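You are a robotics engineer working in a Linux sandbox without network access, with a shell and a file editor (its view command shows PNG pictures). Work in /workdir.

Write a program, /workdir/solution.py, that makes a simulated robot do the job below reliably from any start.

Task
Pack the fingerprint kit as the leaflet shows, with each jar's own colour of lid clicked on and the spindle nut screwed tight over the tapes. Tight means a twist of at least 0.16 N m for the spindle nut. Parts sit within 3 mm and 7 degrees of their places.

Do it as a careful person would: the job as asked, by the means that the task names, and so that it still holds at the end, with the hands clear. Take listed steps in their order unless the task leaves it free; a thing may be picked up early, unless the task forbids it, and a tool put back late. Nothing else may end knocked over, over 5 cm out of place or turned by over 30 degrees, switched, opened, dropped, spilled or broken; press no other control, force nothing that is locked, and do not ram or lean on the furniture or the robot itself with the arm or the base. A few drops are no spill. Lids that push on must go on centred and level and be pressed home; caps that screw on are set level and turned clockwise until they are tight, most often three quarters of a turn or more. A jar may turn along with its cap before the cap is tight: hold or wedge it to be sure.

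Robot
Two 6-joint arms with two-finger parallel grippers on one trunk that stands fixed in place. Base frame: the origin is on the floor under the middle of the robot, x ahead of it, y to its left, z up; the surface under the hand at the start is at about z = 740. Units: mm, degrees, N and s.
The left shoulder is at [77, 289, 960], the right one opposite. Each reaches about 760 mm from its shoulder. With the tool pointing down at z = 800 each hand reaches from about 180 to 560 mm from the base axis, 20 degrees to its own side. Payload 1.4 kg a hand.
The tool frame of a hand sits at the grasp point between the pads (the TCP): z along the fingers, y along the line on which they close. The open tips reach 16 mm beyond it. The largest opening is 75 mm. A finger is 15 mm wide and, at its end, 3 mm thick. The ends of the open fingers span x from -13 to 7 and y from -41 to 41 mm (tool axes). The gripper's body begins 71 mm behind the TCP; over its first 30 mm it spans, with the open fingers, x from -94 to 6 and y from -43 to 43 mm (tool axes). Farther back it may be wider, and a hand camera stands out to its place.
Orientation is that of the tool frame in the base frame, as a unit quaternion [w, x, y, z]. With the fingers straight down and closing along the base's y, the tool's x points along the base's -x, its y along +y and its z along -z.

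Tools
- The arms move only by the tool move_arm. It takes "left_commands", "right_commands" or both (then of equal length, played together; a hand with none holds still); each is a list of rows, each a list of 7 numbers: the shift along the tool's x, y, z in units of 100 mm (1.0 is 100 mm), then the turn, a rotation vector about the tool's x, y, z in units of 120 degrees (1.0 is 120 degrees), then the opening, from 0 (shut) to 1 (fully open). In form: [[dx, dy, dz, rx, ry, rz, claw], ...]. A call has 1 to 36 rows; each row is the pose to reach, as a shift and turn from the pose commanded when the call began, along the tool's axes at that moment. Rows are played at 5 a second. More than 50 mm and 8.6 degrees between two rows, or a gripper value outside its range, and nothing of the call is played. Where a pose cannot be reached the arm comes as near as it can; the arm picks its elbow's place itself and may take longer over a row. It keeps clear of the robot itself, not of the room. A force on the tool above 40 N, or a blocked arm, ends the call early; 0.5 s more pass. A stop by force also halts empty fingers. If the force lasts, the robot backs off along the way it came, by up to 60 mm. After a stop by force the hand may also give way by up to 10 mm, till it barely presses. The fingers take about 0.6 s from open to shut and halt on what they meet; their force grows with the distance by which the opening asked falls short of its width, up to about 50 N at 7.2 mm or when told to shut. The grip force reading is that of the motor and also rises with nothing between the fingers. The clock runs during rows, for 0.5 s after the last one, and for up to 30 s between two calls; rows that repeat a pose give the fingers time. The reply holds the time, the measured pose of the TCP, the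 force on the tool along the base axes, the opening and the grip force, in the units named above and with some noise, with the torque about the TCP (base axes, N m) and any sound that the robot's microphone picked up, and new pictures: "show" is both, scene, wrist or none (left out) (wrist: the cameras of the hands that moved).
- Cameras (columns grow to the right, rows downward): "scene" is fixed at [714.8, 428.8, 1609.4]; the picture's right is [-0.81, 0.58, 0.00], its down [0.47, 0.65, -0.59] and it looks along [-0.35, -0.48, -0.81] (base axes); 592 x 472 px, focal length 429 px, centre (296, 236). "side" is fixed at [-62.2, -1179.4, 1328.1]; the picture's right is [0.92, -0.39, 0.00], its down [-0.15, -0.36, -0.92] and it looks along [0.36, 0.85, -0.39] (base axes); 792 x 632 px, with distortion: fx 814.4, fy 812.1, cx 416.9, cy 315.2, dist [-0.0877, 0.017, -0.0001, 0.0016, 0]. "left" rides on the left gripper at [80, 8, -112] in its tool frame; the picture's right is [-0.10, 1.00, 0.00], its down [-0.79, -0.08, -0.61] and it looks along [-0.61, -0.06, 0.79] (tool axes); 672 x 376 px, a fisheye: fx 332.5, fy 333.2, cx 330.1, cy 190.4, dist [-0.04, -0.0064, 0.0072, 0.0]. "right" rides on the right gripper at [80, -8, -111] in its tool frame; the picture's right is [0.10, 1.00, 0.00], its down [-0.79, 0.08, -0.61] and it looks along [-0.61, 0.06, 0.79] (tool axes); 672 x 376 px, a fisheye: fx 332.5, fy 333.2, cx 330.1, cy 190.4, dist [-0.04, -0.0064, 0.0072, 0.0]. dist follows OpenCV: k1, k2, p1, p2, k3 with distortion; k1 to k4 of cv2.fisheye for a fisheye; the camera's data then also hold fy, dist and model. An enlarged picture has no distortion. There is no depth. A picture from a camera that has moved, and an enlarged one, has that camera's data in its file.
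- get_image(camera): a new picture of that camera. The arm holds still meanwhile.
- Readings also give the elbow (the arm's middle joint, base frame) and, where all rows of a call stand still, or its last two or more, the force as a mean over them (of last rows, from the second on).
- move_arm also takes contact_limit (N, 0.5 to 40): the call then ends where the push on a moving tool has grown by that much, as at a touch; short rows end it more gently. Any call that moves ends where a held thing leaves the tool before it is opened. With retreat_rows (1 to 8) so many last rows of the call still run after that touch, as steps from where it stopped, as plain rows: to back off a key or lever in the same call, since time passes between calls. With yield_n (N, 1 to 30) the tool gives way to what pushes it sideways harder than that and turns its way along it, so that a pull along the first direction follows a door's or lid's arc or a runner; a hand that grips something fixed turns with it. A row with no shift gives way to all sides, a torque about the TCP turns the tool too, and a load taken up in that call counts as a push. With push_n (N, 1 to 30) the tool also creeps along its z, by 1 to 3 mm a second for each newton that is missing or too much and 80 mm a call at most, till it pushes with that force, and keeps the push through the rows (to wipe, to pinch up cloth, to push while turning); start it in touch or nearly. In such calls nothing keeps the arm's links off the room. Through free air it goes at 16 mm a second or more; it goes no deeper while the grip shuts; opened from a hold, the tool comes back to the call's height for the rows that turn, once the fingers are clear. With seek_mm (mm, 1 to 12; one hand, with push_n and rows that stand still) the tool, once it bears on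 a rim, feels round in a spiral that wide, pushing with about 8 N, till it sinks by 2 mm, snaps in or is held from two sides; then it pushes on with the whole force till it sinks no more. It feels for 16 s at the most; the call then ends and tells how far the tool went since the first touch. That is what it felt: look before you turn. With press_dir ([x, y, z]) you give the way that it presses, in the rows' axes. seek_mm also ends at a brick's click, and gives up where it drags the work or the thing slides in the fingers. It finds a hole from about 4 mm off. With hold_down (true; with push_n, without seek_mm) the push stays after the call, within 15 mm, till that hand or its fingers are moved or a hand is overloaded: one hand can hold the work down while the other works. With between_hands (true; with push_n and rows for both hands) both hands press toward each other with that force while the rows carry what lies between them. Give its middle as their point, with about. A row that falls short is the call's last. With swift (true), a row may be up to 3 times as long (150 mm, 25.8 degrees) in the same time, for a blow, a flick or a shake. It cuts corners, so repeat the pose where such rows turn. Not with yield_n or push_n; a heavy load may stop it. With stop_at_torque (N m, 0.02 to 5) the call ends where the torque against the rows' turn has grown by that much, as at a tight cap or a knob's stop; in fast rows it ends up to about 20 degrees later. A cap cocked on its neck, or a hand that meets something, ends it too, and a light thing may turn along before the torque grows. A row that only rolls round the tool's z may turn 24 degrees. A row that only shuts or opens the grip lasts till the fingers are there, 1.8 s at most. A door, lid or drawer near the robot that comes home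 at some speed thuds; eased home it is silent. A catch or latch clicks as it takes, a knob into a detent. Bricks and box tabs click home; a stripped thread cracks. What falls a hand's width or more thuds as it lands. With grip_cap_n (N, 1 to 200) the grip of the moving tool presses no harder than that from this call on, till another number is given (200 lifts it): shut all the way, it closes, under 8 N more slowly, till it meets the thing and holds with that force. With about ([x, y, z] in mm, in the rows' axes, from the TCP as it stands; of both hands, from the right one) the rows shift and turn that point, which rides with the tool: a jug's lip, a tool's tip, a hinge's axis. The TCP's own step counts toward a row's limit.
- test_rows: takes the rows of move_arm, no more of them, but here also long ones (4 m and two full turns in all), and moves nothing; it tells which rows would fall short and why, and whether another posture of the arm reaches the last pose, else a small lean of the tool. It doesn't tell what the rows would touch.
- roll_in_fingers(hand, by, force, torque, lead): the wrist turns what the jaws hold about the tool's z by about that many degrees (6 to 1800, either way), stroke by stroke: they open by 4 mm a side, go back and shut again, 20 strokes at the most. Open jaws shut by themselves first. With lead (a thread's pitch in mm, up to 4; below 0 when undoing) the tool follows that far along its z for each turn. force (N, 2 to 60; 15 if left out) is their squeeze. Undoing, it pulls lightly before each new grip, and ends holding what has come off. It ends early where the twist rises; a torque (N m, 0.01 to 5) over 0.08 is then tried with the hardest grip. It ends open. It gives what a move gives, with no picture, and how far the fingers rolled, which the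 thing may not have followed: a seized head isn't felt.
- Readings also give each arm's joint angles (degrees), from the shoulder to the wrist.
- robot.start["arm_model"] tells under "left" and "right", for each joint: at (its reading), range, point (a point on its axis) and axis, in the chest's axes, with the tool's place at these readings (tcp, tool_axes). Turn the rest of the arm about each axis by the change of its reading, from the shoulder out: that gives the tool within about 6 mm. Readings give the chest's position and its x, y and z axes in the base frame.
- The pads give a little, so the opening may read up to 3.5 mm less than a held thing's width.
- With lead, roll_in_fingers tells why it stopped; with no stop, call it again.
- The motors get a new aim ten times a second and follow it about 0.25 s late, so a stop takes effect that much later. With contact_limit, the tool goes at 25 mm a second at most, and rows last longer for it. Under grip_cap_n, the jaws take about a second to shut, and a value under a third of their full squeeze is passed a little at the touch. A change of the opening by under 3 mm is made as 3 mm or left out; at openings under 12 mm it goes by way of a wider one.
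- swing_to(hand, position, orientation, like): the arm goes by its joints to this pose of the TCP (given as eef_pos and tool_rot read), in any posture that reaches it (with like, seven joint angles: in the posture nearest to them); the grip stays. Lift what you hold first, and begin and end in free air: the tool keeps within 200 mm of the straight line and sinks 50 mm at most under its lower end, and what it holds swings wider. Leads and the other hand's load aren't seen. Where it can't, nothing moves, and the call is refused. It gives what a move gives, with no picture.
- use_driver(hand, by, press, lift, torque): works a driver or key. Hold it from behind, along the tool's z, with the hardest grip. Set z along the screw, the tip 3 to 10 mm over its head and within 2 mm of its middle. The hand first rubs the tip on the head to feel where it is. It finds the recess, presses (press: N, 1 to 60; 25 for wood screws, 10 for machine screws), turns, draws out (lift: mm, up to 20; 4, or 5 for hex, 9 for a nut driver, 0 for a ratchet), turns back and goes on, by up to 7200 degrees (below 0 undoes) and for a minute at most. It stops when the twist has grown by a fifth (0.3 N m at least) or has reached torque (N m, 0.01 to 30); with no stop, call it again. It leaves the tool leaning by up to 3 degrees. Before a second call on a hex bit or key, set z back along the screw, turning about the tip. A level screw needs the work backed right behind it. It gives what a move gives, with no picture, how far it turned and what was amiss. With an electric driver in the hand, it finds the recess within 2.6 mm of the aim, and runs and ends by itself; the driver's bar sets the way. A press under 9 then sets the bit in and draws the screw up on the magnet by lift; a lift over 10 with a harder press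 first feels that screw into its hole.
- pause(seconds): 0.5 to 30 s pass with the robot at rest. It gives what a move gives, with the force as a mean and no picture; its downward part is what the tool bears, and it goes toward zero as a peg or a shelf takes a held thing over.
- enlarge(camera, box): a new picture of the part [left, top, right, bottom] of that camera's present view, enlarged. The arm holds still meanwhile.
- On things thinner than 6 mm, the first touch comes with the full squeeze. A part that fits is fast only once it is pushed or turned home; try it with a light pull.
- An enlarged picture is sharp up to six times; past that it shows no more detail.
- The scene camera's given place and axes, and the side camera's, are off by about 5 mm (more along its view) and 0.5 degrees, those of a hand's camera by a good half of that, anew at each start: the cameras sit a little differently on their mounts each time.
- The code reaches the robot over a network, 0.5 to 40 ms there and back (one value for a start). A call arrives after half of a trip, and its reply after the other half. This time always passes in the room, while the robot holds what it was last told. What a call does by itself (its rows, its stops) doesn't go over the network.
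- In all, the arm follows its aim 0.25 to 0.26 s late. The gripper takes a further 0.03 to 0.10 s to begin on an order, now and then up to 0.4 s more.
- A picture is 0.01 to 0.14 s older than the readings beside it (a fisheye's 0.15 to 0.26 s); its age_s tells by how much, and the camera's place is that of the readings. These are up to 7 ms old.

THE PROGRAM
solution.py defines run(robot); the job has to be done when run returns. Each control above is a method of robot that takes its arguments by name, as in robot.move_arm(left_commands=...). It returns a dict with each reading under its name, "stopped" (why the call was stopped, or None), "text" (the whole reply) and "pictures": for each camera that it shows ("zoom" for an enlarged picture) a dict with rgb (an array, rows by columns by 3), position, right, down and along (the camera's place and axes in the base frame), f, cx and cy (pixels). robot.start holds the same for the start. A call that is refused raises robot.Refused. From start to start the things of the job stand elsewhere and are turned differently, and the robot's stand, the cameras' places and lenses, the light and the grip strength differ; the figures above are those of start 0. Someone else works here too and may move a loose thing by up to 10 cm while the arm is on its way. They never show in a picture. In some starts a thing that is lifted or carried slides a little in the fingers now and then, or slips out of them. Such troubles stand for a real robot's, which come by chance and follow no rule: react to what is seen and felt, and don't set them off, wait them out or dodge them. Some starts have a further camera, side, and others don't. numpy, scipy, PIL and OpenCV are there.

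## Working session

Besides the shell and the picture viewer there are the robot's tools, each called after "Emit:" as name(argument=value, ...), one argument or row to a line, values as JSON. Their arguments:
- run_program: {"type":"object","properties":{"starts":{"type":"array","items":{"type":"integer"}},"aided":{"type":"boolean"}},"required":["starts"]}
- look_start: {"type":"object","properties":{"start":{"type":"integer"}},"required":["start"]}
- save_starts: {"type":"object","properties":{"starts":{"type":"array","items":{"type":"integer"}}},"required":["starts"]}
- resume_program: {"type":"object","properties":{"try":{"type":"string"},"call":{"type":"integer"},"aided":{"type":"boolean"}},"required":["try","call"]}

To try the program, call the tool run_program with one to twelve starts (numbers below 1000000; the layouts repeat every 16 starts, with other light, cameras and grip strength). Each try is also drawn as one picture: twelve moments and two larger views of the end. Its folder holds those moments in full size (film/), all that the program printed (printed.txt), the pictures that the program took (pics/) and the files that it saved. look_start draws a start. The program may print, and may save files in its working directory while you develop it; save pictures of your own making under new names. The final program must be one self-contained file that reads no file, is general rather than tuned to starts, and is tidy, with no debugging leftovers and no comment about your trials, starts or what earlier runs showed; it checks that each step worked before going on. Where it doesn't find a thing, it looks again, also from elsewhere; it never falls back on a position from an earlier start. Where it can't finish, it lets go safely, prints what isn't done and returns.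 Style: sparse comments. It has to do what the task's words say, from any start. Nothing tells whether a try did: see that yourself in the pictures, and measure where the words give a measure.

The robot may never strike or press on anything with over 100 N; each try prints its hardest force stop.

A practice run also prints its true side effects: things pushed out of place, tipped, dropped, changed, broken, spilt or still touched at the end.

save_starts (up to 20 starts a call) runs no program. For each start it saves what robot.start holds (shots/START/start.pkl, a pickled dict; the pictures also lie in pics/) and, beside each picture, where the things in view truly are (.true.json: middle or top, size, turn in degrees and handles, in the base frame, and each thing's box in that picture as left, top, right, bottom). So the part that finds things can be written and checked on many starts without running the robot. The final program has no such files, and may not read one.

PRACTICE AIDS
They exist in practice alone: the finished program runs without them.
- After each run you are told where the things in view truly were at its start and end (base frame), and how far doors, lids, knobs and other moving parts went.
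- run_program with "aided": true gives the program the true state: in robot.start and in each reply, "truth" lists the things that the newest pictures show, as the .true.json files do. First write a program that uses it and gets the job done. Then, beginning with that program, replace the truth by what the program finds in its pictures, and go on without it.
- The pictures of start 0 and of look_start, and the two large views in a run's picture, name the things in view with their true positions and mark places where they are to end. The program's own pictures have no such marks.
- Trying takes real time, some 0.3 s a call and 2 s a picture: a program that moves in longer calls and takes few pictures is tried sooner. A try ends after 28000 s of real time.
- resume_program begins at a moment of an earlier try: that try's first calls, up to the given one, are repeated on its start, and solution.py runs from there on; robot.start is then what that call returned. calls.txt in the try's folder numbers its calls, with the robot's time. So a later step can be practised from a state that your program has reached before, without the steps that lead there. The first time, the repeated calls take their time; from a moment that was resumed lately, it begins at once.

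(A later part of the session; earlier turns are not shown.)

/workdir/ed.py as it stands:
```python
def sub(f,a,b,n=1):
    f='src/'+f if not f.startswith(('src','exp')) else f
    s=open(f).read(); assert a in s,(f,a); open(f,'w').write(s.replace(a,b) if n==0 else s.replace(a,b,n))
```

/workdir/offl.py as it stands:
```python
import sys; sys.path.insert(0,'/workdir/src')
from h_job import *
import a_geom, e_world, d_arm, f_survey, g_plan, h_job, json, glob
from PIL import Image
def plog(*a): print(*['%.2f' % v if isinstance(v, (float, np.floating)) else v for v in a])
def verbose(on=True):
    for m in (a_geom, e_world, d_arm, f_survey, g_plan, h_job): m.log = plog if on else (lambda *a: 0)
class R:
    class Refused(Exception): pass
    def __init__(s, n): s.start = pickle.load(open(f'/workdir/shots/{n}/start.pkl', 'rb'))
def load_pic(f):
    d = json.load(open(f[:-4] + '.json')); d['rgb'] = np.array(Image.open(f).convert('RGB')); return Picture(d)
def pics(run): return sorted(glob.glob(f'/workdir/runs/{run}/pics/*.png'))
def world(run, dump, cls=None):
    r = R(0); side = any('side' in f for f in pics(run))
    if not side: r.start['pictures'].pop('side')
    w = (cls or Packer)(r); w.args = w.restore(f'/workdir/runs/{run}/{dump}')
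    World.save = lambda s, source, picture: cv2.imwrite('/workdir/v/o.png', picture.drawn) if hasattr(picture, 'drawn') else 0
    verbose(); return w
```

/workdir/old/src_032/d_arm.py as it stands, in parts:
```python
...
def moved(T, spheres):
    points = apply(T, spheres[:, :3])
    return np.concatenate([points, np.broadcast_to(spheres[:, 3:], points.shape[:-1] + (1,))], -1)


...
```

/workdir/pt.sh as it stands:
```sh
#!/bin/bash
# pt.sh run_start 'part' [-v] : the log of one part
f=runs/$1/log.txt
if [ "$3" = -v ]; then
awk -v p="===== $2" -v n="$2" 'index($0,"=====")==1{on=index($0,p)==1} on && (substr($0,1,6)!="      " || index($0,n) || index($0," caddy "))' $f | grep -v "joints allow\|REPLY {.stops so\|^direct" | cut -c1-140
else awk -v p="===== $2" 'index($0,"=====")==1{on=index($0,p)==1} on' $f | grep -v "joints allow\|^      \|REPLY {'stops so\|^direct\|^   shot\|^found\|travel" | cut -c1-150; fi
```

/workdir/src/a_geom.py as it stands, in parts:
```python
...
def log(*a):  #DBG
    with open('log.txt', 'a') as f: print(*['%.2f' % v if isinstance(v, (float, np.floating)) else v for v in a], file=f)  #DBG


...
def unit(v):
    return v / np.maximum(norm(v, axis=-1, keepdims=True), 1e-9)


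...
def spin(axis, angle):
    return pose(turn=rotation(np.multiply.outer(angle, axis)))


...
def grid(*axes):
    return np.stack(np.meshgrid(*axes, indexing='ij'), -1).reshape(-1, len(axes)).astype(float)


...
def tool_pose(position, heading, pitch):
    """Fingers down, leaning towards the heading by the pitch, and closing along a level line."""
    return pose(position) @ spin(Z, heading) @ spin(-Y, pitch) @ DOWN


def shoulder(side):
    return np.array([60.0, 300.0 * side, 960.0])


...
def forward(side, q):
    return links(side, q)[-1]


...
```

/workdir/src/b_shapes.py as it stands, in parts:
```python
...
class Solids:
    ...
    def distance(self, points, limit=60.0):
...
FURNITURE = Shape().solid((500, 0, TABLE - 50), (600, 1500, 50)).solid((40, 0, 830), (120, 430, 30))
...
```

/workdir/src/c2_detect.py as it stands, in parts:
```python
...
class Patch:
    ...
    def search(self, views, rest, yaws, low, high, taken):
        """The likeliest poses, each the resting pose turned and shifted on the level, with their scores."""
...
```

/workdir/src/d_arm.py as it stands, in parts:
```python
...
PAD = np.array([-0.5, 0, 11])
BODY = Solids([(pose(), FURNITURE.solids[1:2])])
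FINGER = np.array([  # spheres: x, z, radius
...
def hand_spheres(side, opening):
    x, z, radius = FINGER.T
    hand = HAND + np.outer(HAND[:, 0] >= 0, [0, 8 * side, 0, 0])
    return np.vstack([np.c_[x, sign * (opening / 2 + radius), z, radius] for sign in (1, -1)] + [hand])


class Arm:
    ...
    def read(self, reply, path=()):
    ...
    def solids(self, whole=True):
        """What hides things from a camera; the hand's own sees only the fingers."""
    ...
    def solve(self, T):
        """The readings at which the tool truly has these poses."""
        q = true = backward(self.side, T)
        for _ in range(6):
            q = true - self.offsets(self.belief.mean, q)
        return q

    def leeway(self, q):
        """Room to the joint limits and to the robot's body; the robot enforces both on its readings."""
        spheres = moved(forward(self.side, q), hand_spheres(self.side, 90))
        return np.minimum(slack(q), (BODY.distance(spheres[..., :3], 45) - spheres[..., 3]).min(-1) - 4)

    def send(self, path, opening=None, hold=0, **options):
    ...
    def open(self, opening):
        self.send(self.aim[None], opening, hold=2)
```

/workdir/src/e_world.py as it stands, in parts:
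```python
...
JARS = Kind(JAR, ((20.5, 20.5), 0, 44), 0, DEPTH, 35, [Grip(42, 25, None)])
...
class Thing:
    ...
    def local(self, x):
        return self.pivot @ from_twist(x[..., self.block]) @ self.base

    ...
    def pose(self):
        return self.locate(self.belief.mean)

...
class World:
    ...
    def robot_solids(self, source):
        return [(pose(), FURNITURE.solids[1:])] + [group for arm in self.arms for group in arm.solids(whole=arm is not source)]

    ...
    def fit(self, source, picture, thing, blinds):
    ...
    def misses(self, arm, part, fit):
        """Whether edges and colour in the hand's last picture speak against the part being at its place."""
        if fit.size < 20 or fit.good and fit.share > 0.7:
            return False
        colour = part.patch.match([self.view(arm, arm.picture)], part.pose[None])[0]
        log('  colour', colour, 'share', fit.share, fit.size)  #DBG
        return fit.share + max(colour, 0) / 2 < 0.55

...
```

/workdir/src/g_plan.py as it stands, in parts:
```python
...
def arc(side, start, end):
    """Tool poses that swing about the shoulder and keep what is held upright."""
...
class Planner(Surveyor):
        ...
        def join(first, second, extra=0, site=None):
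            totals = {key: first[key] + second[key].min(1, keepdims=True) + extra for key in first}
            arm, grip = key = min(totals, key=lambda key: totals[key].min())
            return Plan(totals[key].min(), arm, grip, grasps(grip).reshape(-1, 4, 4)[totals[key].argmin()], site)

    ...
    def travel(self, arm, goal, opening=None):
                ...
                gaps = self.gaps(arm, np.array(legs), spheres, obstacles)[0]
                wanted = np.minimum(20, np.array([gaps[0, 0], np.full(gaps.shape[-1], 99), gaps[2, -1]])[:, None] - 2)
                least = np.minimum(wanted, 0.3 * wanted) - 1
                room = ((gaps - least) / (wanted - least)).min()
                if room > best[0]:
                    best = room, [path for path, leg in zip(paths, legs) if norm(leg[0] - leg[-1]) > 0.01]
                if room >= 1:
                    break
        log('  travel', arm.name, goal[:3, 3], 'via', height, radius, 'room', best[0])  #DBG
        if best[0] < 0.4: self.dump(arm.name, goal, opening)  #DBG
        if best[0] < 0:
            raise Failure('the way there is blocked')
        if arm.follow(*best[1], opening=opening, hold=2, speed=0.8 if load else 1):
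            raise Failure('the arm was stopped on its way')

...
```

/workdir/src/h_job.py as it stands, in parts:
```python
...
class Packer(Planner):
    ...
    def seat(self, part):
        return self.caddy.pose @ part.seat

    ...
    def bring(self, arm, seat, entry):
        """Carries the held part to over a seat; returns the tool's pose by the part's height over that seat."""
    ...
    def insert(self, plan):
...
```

```bash
cd /workdir && cat > t27.py <<'E'
import glob,re
for f in sorted(glob.glob('runs/04[01]*/log.txt')):
    L=open(f).read().split('\n');cur=''
    for i,l in enumerate(L):
        if l.startswith('====='): cur=' '.join(l.split()[1:-1])
        if l.startswith('  colour'):
            c,s,n=float(l.split()[1]),float(l.split()[3]),int(l.split()[4])
            fail=L[i+1].startswith('FAILURE')
            if s<0.55 or fail:
                new=next((x for x in L[i:] if x.startswith('found '+cur)),'') if fail else ''
                old=next((x for x in L[i::-1] if x.startswith('found '+cur)),'') if fail else ''
                g=lambda x:re.search(r'\[.*?\]',x)[0] if x else ''
                shot=next(x for x in L[i::-1] if x.startswith('   shot')).split()[1]
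                print(f[5:17],shot,cur,c,s,n,'FAIL' if fail else '',g(old),g(new))
E
python3 t27.py
```

```text
040_start121 190 outer brush 0.09 0.2 131 FAIL [562. 319.] [563.19 319.26]
040_start121 221 outer brush 0.25 0.51 127   
040_start123 36 black jar 0.58 0.47 173   
040_start123 37 black jar 0.59 0.53 172   
040_start125 403 inner brush 0.51 0.52 132   
040_start127 37 black jar 0.69 0.54 171   
040_start127 91 black lid 0.1 0.44 39 FAIL [ 200.4  -145.87] [ 198.53 -151.36]
040_start127 121 black lid -0.22 0.18 20 FAIL [ 198.53 -151.36] [ 198.53 -150.4 ]
040_start127 244 black lid 0.21 0.5 38   
040_start127 245 black lid 0.21 0.29 26 FAIL [ 198.53 -150.4 ] [ 198.53 -154.03]
040_start127 275 black lid -0.22 0.15 20 FAIL [ 198.53 -154.03] [ 198.53 -152.47]
040_start127 359 spindle nut 0.69 0.31 65   
040_start127 360 spindle nut 0.7 0.35 65   
040_start127 390 spindle nut 0.4 0.17 65 FAIL [555.  76.] [558.02  75.69]
040_start127 420 spindle nut 0.59 0.08 65 FAIL [558.02  75.69] [558.98  76.81]
040_start127 450 spindle nut 0.5 0.23 65 FAIL [558.98  76.81] [556.39  76.07]
040_start127 480 spindle nut 0.48 0.32 65   
040_start127 481 spindle nut 0.29 0.26 65 FAIL [556.39  76.07] [557.81  78.38]
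040_start127 511 spindle nut 0.7 0.28 65   
040_start127 512 spindle nut 0.71 0.26 65   
040_start127 542 spindle nut 0.46 0.11 65 FAIL [557.81  78.38] [559.28  78.6 ]
040_start127 572 spindle nut 0.68 0.37 65   
040_start127 573 spindle nut 0.67 0.28 65   
041_start129 103 upper tape -0.08 0.08 150 FAIL [ 295.   -239.75] [ 367.   -281.57]
041_start129 173 outer brush -0.26 0.55 95 FAIL [544. 405.] [537.16 300.42]
041_start130 94 white lid -0.1 0.08 72 FAIL [293.73 240.53] [318.   297.73]
041_start131 131 loupe 0.12 0.49 76 FAIL [195.42 -13.58] [198.58 -21.88]
041_start131 161 loupe -0.25 0.11 39 FAIL [198.58 -21.88] [187.5  -80.58]
041_start131 192 loupe -0.11 0.53 45 FAIL [187.5  -80.58] [185.92 -79.7 ]
041_start131 233 outer brush 0.41 0.39 149   
041_start132 42 white jar -0.1 0.11 167 FAIL [336.88 276.88] [277.38 343.94]
041_start133 198 outer brush -0.25 0.14 99 FAIL [456. 242.] [509.85 331.75]
041_start134 36 black jar -0.23 0.24 58 FAIL [191.67 160.71] [207.04  87.57]
041_start134 137 red lid 0.68 0.52 69   
```

```bash
cd /workdir && cat mm.py; python3 mm.py 041 3 129:173 133:198 131:131 131:161 131:192 134:36
```

```text
import cv2,numpy as np,sys
# mm.py run cols start:shot ... : montage over several starts
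run,cols=sys.argv[1],int(sys.argv[2]);ims=[]
for a in sys.argv[3:]:
    r,n=a.split(':');im=cv2.imread('runs/%s_start%s/s%03d.jpg'%(run,r,int(n)))
    if im is None: continue
    if im.shape[1]==1008: im=im[:470,180:830]
    else: im=cv2.resize(im,None,fx=470/im.shape[0],fy=470/im.shape[0],interpolation=cv2.INTER_AREA);im=np.pad(im,((0,0),(0,max(0,650-im.shape[1])),(0,0)))[:470,:650]
    im=im.copy();cv2.putText(im,a,(5,20),0,0.7,(0,255,255),2);ims.append(im)
while len(ims)%cols: ims.append(0*ims[0])
cv2.imwrite('v/m.png',np.vstack([np.hstack(ims[i:i+cols]) for i in range(0,len(ims),cols)]))
```

View /workdir/v/m.png

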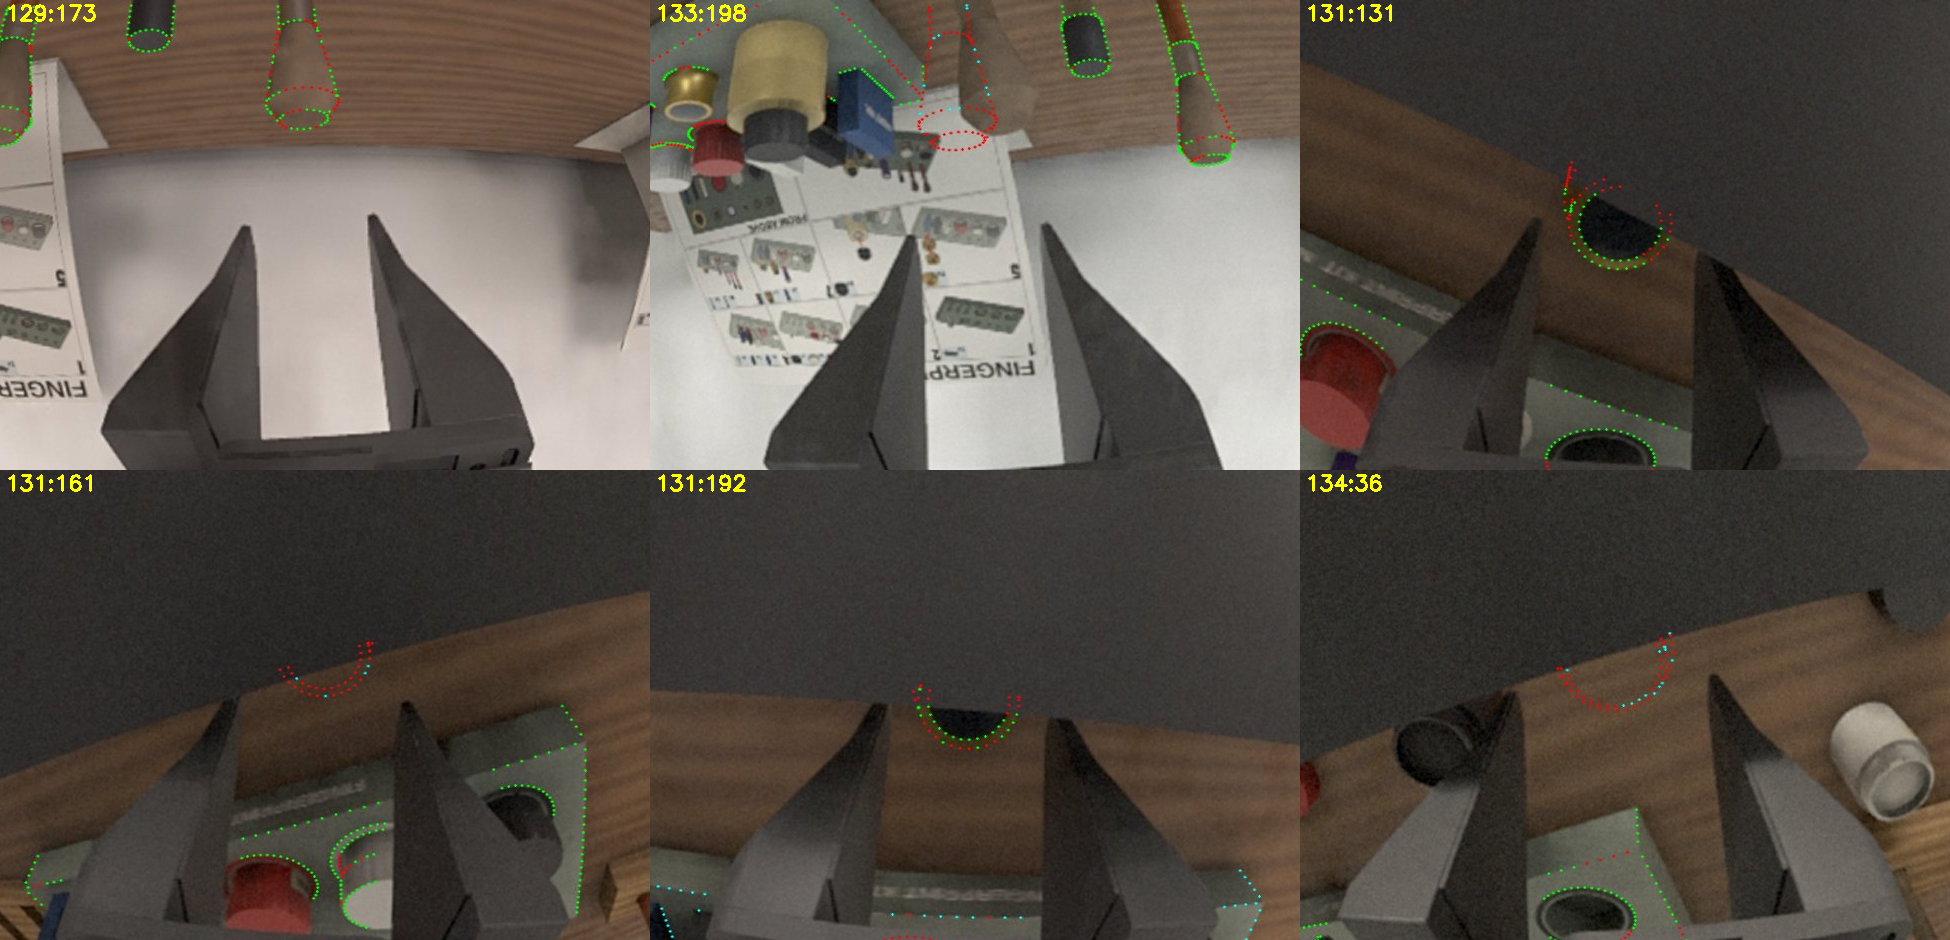

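```bash
cd /workdir && python3 - <<'E'
from ed import sub
sub('e_world.py',"fit.good and fit.share > 0.7:","fit.good and fit.share > 0.45:")
sub('e_world.py',"return [(pose(), FURNITURE.solids[1:])] + [group","return [(pose(2 * (X + Z)), FURNITURE.solids[1:])] + [group")
sub('d_arm.py',"BODY = Solids([(pose(), FURNITURE.solids[1:2])])","BODY = Solids([(pose(), FURNITURE.solids[1:])])")
sub('d_arm.py','''        spheres = moved(forward(self.side, q), hand_spheres(self.side, 90))
''','''        spheres = moved(forward(self.side, q), hand_spheres(self.side, 90))
        spheres[..., -8:, 3] += 15  # the camera
''')
sub('d_arm.py',"BODY.distance(spheres[..., :3], 45)","BODY.distance(spheres[..., :3], 60)")
E
cat > t26.py <<'E'
from offl import *
w=world('041_start134','d115.pkl')
arm=w.arms[0];part=arm.load
def travel(arm,goal):
        start, load = arm.pose, arm.load
        spheres = hand_spheres(arm.side, arm.width)
        spheres = np.vstack([spheres, moved(load.local(w.belief.mean), load.shape.spheres)])
        obstacles= Solids(w.obstacles(arm, load))
        lowest = min(start[2, 3], goal[2, 3])
        for height, radius in grid(np.arange(lowest, 1120, 25), (800,)):
            tops = []
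            for T in (start, goal):
                out = (T[:3, 3] - shoulder(arm.side)) * [1, 1, 0]
                tops.append(pose(max(height - T[2, 3], 0) * Z - unit(out) * max(norm(out) - radius, 0)) @ T)
            legs = [arc(arm.side, a, b) for a, b in zip([start, *tops], [*tops, goal])]
            paths = [arm.solve(leg[1:]) for leg in legs]
            lee=arm.leeway(np.vstack(paths));k=lee.argmin()
            gaps = w.gaps(arm, np.array(legs), spheres, obstacles)[0]
            wanted = np.minimum(20, np.array([gaps[0, 0], np.full(gaps.shape[-1], 99), gaps[2, -1]])[:, None] - 2)
            least = np.minimum(wanted, 0.3 * wanted) - 1
            room = ((gaps - least) / (wanted - least))
            print(height,lee.min(),k,np.vstack(paths)[k],room.min(),np.unravel_index(room.argmin(),room.shape))
w.travel=travel
w.bring(arm,lambda:w.seat(part),10)
E
python3 t26.py
```

```text
  bring 1 1.59 3.73 [25.4  57.81 71.76 76.8  74.35 26.94]
788.297025351842 4.750848479313319 29 [25.37 54.17 69.96 82.25 74.37 26.91] -1.7196458934264702 (np.int64(1), np.int64(9), np.int64(70))
813.297025351842 0.113505178790831 13 [-22.69  24.1  132.52  50.46  77.24  23.02] -1.622226420460872 (np.int64(1), np.int64(5), np.int64(73))
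838.297025351842 0.113505178790831 6 [-22.69  24.1  132.52  50.46  77.24  23.02] -1.6210227261327295 (np.int64(1), np.int64(5), np.int64(73))
863.297025351842 0.12030992346382163 4 [-22.69  23.78 132.45  50.85  77.24  23.02] -1.0128921871419696 (np.int64(1), np.int64(8), np.int64(44))
888.297025351842 -3.9489476752745105 29 [25.33 50.44 65.   90.95 74.38 26.88] 0.14912177797199355 (np.int64(1), np.int64(10), np.int64(16))
913.297025351842 -8.780542870041586 29 [25.31 49.29 61.32 95.78 74.39 26.86] 1.0979885180280784 (np.int64(0), np.int64(4), np.int64(94))
938.297025351842 -14.044699054580207 29 [ 25.29  48.74  56.61 101.04  74.4   26.84] 1.0979885180280784 (np.int64(0), np.int64(3), np.int64(94))
963.297025351842 -19.90677072620933 29 [ 25.27  48.96  50.54 106.91  74.41  26.82] 1.0979885180280784 (np.int64(0), np.int64(3), np.int64(94))
988.297025351842 -26.774719863689896 29 [ 25.25  50.35  42.28 113.77  74.42  26.8 ] 1.0979885180280784 (np.int64(0), np.int64(2), np.int64(94))
1013.297025351842 -36.548397883126384 29 [ 25.23  54.73  28.13 123.55  74.43  26.78] 1.0979885180280784 (np.int64(0), np.int64(2), np.int64(94))
1038.297025351842 -99.0 29 [nan nan nan nan nan nan] 1.0979885180280784 (np.int64(0), np.int64(2), np.int64(94))
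1063.297025351842 -99.0 27 [nan nan nan nan nan nan] 1.0979885180280784 (np.int64(0), np.int64(2), np.int64(94))
1088.297025351842 -99.0 26 [nan nan nan nan nan nan] 1.0979885180280784 (np.int64(0), np.int64(2), np.int64(94))
1113.297025351842 -99.0 24 [nan nan nan nan nan nan] 1.0979885180280784 (np.int64(0), np.int64(2), np.int64(94))
```

```bash
cd /workdir && python3 - <<'E'
from ed import sub
sub('g_plan.py','''        lowest = min(start[2, 3], goal[2, 3])
        for height, radius in grid(np.arange(lowest, 1120, 25), (800, 540, 440, 360)):
''','''        lowest, tilts = min(start[2, 3], goal[2, 3]), [0] if load and load.kind is JARS else [0, 20]
        for tilt, height, radius in grid(tilts, np.arange(lowest, 1120, 25), (800, 540, 440, 360, 280)):
''')
sub('g_plan.py',"max(norm(out) - radius, 0)) @ T)","max(norm(out) - radius, 0)) @ T @ spin(-Y, tilt))")
sub('g_plan.py',"'via', height, radius,","'via', tilt, height, radius,")
E
python3 - <<'E'
import sys; sys.path.insert(0,'src')
from h_job import *
print(tool_pose(np.zeros(3),0,20)); print(tool_pose(np.zeros(3),0,0)@spin(-Y,20))
E
./pt.sh 041_start135 'ink box' -v | grep -v " caddy ok\|shot\|lower" | cut -c1-150 | head -90
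```

```text
[[-0.94  0.    0.34  0.  ]
 [ 0.    1.    0.    0.  ]
 [-0.34  0.   -0.94  0.  ]
 [ 0.    0.    0.    1.  ]]
[[-0.94  0.    0.34  0.  ]
 [ 0.    1.    0.    0.  ]
 [-0.34  0.   -0.94  0.  ]
 [ 0.    0.    0.    1.  ]]
===== ink box 73.59
plan ink box 3.91 right Grip(width=56, tips=44, heading=0) pitch 20.00 heading 70.82 site None q [ -6.8   44.2   81.85  50.01  71.06 -74.43]
  travel right [ 502.24 -345.92  859.08] via 859.08 800.00 room 1.64
      right ink box ok share 0.96 n 55 of 57 sur 2.09 [ 0.6   0.18 -0.35  0.01 -0.07 -0.05]
      right ink box ok share 0.98 n 56 of 57 sur 2.22 [-0.12 -0.25  0.05 -0.03 -0.02 -0.07]
  off [-0.43  0.09 -0.33  0.19  0.3  -0.32]
  gripped 54.90
      right ink box ok share 1.00 n 60 of 60 sur 2.30 [ 0.84  0.21 -0.74  0.05  0.81 -0.61]
  in hand [ 0.64  0.2   0.02  0.05  0.62 -0.59] 54.90
  bring 1 1.91 97.39 [ 44.87  49.98  70.19  47.05  73.57 -48.3 ]
  travel right [399.13  47.97 860.76] via 911.21 800.00 room 1.13
      right ink box ok share 0.97 n 58 of 60 sur 1.38 [-0.1   0.1  -0.14  0.04  0.35  0.02]
  align [ 0.36  1.05 48.67] 0.30 +- [0.13 0.1  0.16 0.14 0.19 0.22] force [1.1 1.4 1.4]
      right ink box ok share 0.97 n 36 of 37 sur 0.46 [ 0.1   0.02 -0.02  0.03 -0.09 -0.02]
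  align [-0.4   0.8  35.44] 0.20 +- [0.23 0.09 0.14 0.13 0.33 0.21] force [-0.6  0.   1.7]
  entered [-2.16 -1.07  3.78] 17.50 force 9.70
    DOUBT caddy right share 0.87 0.90 merit 4.80 23.38 [-0.27 -0.02 -2.05  0.09  0.09 -0.05]
      right ink box ok share 1.00 n 23 of 23 sur 1.07 [-0.02  0.03  0.14 -0.04  0.05  0.01]
  align [-0.55  2.46 20.24] 0.30 +- [0.36 0.12 0.16 0.14 0.45 0.22] force [-0.6 -0.6 10.7]
  RIM
    DOUBT caddy right share 0.89 0.89 merit 19.03 23.72 [ 0.46 -0.94  1.71 -0.28 -0.11  0.01]
      right ink box ok share 0.98 n 44 of 45 sur 2.14 [-0.43 -0.22  0.14 -0.17  0.23 -0.05]
  align [-1.08  2.35 42.28] 0.78 +- [0.24 0.08 0.15 0.12 0.39 0.2 ] force [ 0.1 -0.4 -3.7]
      right ink box ok share 1.00 n 37 of 37 sur 1.42 [-0.29 -0.1   0.12 -0.04  0.17  0.02]
  align [-0.86  0.8  35.48] 0.49 +- [0.27 0.08 0.14 0.11 0.42 0.2 ] force [1.2 1.4 1.1]
  entered [-0.95  0.62  4.2 ] 17.50 force 10.20
    DOUBT caddy right share 0.89 0.90 merit 17.54 23.46 [-0.42  0.06 -1.23  0.07  0.11  0.02]
      right ink box ok share 0.87 n 20 of 23 sur 2.00 [-0.08 -0.01  0.38 -0.    0.07  0.01]
  align [ 1.11  0.78 20.16] 0.14 +- [0.41 0.11 0.16 0.13 0.52 0.21] force [ 1.7  2.1 11.1]
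  RIM
    DOUBT caddy right share 0.90 0.90 merit 18.65 24.78 [ 0.94 -1.19  1.46 -0.3  -0.19 -0.04]
      right ink box ok share 0.98 n 42 of 45 sur 3.56 [-1.53  0.13  0.28  0.03  1.24  0.04]
  align [-2.49  2.54 41.98] 1.88 +- [0.28 0.07 0.15 0.11 0.45 0.19] force [-1.5  0.1 -3. ]
      right ink box ok share 1.00 n 35 of 35 sur 1.41 [-0.38 -0.08  0.03 -0.04  0.2   0.05]
  align [-0.9  -2.22 34.47] 0.51 +- [0.31 0.08 0.14 0.11 0.48 0.2 ] force [ 6.4  6.5 -0.3]
  entered [-0.2   3.24  4.07] 17.50 force 7.70
      right ink box NO share 0.79 n 19 of 23 sur 2.52 [-0.03 -0.05  0.45  0.02  0.06 -0.02]
  NOT SEEN in hand
  align [ 4.25 -1.67 19.29] 0.63 +- [0.44 0.12 0.22 0.12 0.56 0.2 ] force [2.  0.9 9.6]
      side ink box NO share 0.32 n 7 of 21 sur 1.97 [-0.69 -0.1   0.03 -0.01  0.41 -0.02]
  watched [ 4.26 -1.67 19.29] 0.63
  RIM
      right ink box ok share 0.82 n 37 of 44 sur 4.86 [-1.75  0.12  0.85  0.02  1.17 -0.07]
    DOUBT ink box right share 0.82 0.98 merit 13.80 27.93 [-4.25  0.36  0.9   0.36  4.42  0.17]
  align [-3.85  2.08 44.69] 4.34 +- [0.41 0.1  0.15 0.18 0.75 0.59] force [ 6.5  7.1 -0.6]
      right ink box ok share 1.00 n 35 of 35 sur 0.97 [ 0.24  0.09 -0.11  0.11 -0.13  0.37]
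  align [ 2.12  0.99 34.53] 0.18 +- [0.41 0.1  0.13 0.16 0.69 0.49] force [ 6.7  6.2 -1.4]
  entered [-2.53  1.04  4.44] 17.50 force 8.80
      right ink box ok share 1.00 n 22 of 21 sur 1.66 [-0.03 -0.01  0.26 -0.03 -0.12  0.23]
  align [ 3.01  2.3  20.16] 0.94 +- [0.53 0.16 0.15 0.17 0.75 0.47] force [-1.2 -1.7  9.1]
      side ink box NO share 0.32 n 7 of 22 sur 2.49 [-1.1  -0.26  0.11 -0.11  0.97 -0.33]
  watched [ 3.02  2.31 20.15] 0.94
  RIM
      right ink box ok share 0.95 n 39 of 41 sur 4.23 [-1.78 -0.28  0.29 -0.16  1.5  -0.02]
    DOUBT ink box right share 0.95 1.00 merit 22.60 28.32 [-3.16 -0.55  0.36 -0.53  3.33  0.27]
  align [-4.72  1.71 42.31] 3.75 +- [0.51 0.12 0.12 0.2  0.91 0.74] force [-0.4  0.8 -3.8]
      side ink box NO share 0.38 n 18 of 43 sur 5.61 [-2.4  -0.42  0.05 -0.62  3.06 -2.88]
  watched [-4.71  1.72 42.31] 3.75
      right ink box ok share 0.97 n 31 of 32 sur 0.79 [ 0.16  0.03 -0.05  0.03 -0.09 -0.17]
  align [-1.17  2.15 34.24] 0.29 +- [0.52 0.13 0.12 0.19 0.83 0.64] force [ 0.3  1.9 -2.5]
      side ink box NO share 0.48 n 23 of 48 sur 8.01 [-4.03 -0.22 -0.13 -0.29  5.89 -0.58]
  watched [-1.16  2.16 34.24] 0.29
  entered [-0.73  2.43  4.14] 17.50 force 5.70
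    DOUBT caddy right share 0.86 0.86 merit 15.33 21.97 [-0.46  0.86 -1.33  0.16  0.24  0.03]
      right ink box NO share 1.00 n 19 of 19 sur 1.24 [ 0.01  0.04  0.17  0.03 -0.04 -0.27]
  NOT SEEN in hand
  align [ 3.16  1.14 20.07] 0.94 +- [0.62 0.16 0.22 0.2  0.89 0.64] force [-6.  -3.6  8.3]
      side ink box NO share 0.38 n 10 of 27 sur 6.87 [-2.52 -0.7   0.52 -0.58  1.23 -2.08]
  watched [ 3.16  1.14 20.07] 0.94
  RIM
      right ink box ok share 0.88 n 36 of 41 sur 3.60 [-1.87  0.16  0.35  0.1   1.79  0.05]
  align [-0.73  3.93 43.9 ] 1.96 +- [0.41 0.09 0.1  0.14 0.67 0.54] force [-1.8 -1.1 -3.3]
      right ink box ok share 0.97 n 31 of 32 sur 0.92 [-0.26  0.01  0.09  0.05  0.14  0.04]
  align [-2.06  1.02 34.63] 0.70 +- [0.43 0.1  0.11 0.14 0.68 0.51] force [ 5.6  4.9 -0.8]
  entered [-0.44  1.73  5.6 ] 17.50 force 6.30
      right ink box NO share 0.95 n 18 of 19 sur 0.87 [ 0.   -0.    0.16  0.   -0.09  0.03]
  NOT SEEN in hand
  align [ 0.24  0.65 20.41] 0.39 +- [0.54 0.14 0.21 0.15 0.74 0.51] force [-1.8 -1.9  8. ]
      side ink box NO share 0.35 n 9 of 26 sur 3.56 [-1.49 -0.22  0.15 -0.15  1.11 -0.46]
  watched [ 0.24  0.66 20.41] 0.39
  RIM
      right ink box ok share 0.93 n 37 of 41 sur 4.03 [-2.13  0.04  0.4   0.04  1.82  0.03]
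    DOUBT ink box right share 0.93 0.95 merit 21.48 26.56 [-3.66  0.08 -2.32  0.13  3.8  -0.09]
  align [-3.88  1.86 41.21] 3.80 +- [0.56 0.13 0.09 0.2  0.96 0.9 ] force [ 1.1  0.5 -4.6]
      side ink box NO share 0.31 n 15 of 49 sur 3.86 [-1.24 -0.39  0.12 -0.54  1.24 -3.38]
  watched [-3.88  1.86 41.21] 3.80
      right ink box ok share 1.00 n 33 of 33 sur 0.23 [-0.05 -0.01  0.01  0.    0.11 -0.01]
  align [ 0.3  -0.07 35.47] 0.44 +- [0.53 0.13 0.1  0.17 0.83 0.78] force [ 5.4  6.4 -1.3]
      side ink box NO share 0.37 n 19 of 49 sur 8.97 [-4.7  -0.27  0.14 -0.36  7.07 -1.55]
  watched [ 0.3  -0.07 35.47] 0.44
```

```bash
cd /workdir && ./pt.sh 041_start135 'ink box' -v | grep "shot\|RIM\|entered\|seated" | cut -c1-60 | tr '\n' ' ' | sed 's/  */ /g'; echo; ./pt.sh 041_start135 'ink box' -v | grep -v " caddy ok\|shot\|lower" | cut -c1-150 | tail -8
```

```text
 shot 93 t 440.10 shot 94 t 442.00 shot 95 t 448.00 shot 96 t 454.90 shot 97 t 456.80 entered [-2.16 -1.07 3.78] 17.50 force 9.70 shot 98 t 460.60 RIM shot 99 t 462.80 shot 100 t 464.60 entered [-0.95 0.62 4.2 ] 17.50 force 10.20 shot 101 t 468.20 RIM shot 102 t 470.40 shot 103 t 472.30 entered [-0.2 3.24 4.07] 17.50 force 7.70 shot 104 t 479.60 shot 105 t 479.60 shot 106 t 479.60 RIM shot 107 t 482.20 shot 108 t 484.50 entered [-2.53 1.04 4.44] 17.50 force 8.80 shot 109 t 495.20 shot 110 t 495.20 shot 111 t 495.20 RIM shot 112 t 497.80 shot 113 t 497.80 shot 114 t 497.80 shot 115 t 500.40 shot 116 t 500.40 shot 117 t 500.40 entered [-0.73 2.43 4.14] 17.50 force 5.70 shot 118 t 504.70 shot 119 t 504.70 shot 120 t 504.70 RIM shot 121 t 507.20 shot 122 t 508.90 entered [-0.44 1.73 5.6 ] 17.50 force 6.30 shot 123 t 512.60 shot 124 t 512.60 shot 125 t 512.60 RIM shot 126 t 515.20 shot 127 t 515.20 shot 128 t 515.20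 shot 129 t 517.90 shot 130 t 517.90 shot 131 t 517.90 entered [-1.81 1.41 3.81] 17.50 force 5.00 shot 132 t 522.20 shot 133 t 522.20 shot 134 t 522.20 RIM shot 135 t 524.80 shot 136 t 526.60 entered [-1.35 1.43 3.3 ] 17.50 force 5.10 shot 137 t 530.20 shot 138 t 530.20 shot 139 t 530.20 RIM shot 140 t 532.90 shot 141 t 532.90 shot 142 t 532.90 shot 143 t 535.50 shot 144 t 535.50 shot 145 t 535.50 entered [-0.48 -0.29 0.64] 17.50 force -0.20 entered [-0.38 -0.29 0.27] 8 force 0.00 shot 146 t 545.40 seated True False [ 2.07 -0.2 -0.81] 1.57 caddy [375.52 - 
      right ink box ok share 1.00 n 33 of 33 sur 0.19 [ 0.02  0.02  0.02  0.03 -0.03  0.12]
  align [ 3.03 -0.36 36.27] 0.49 +- [0.54 0.12 0.09 0.16 0.83 1.03] force [ 1.8  1.8 -1.4]
      side ink box NO share 0.22 n 11 of 49 sur 5.99 [-3.14 -0.46  0.26 -0.55  3.97 -3.94]
  watched [ 3.04 -0.36 36.26] 0.49
  entered [-0.48 -0.29  0.64] 17.50 force -0.20
  entered [-0.38 -0.29  0.27] 8 force 0.00
      right ink box ok share 1.00 n 29 of 31 sur 2.14 [-0.98 -0.27 -0.61 -0.02 -1.55  0.28]
  seated True False [ 2.07 -0.2  -0.81] 1.57 caddy [375.52 -92.16 773.98]
```

```bash
cd /workdir && python3 mm.py 041 3 135:94 135:96 135:97 135:98 135:100 135:101 135:143 135:146 135:145
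```

```text
(no output)
```

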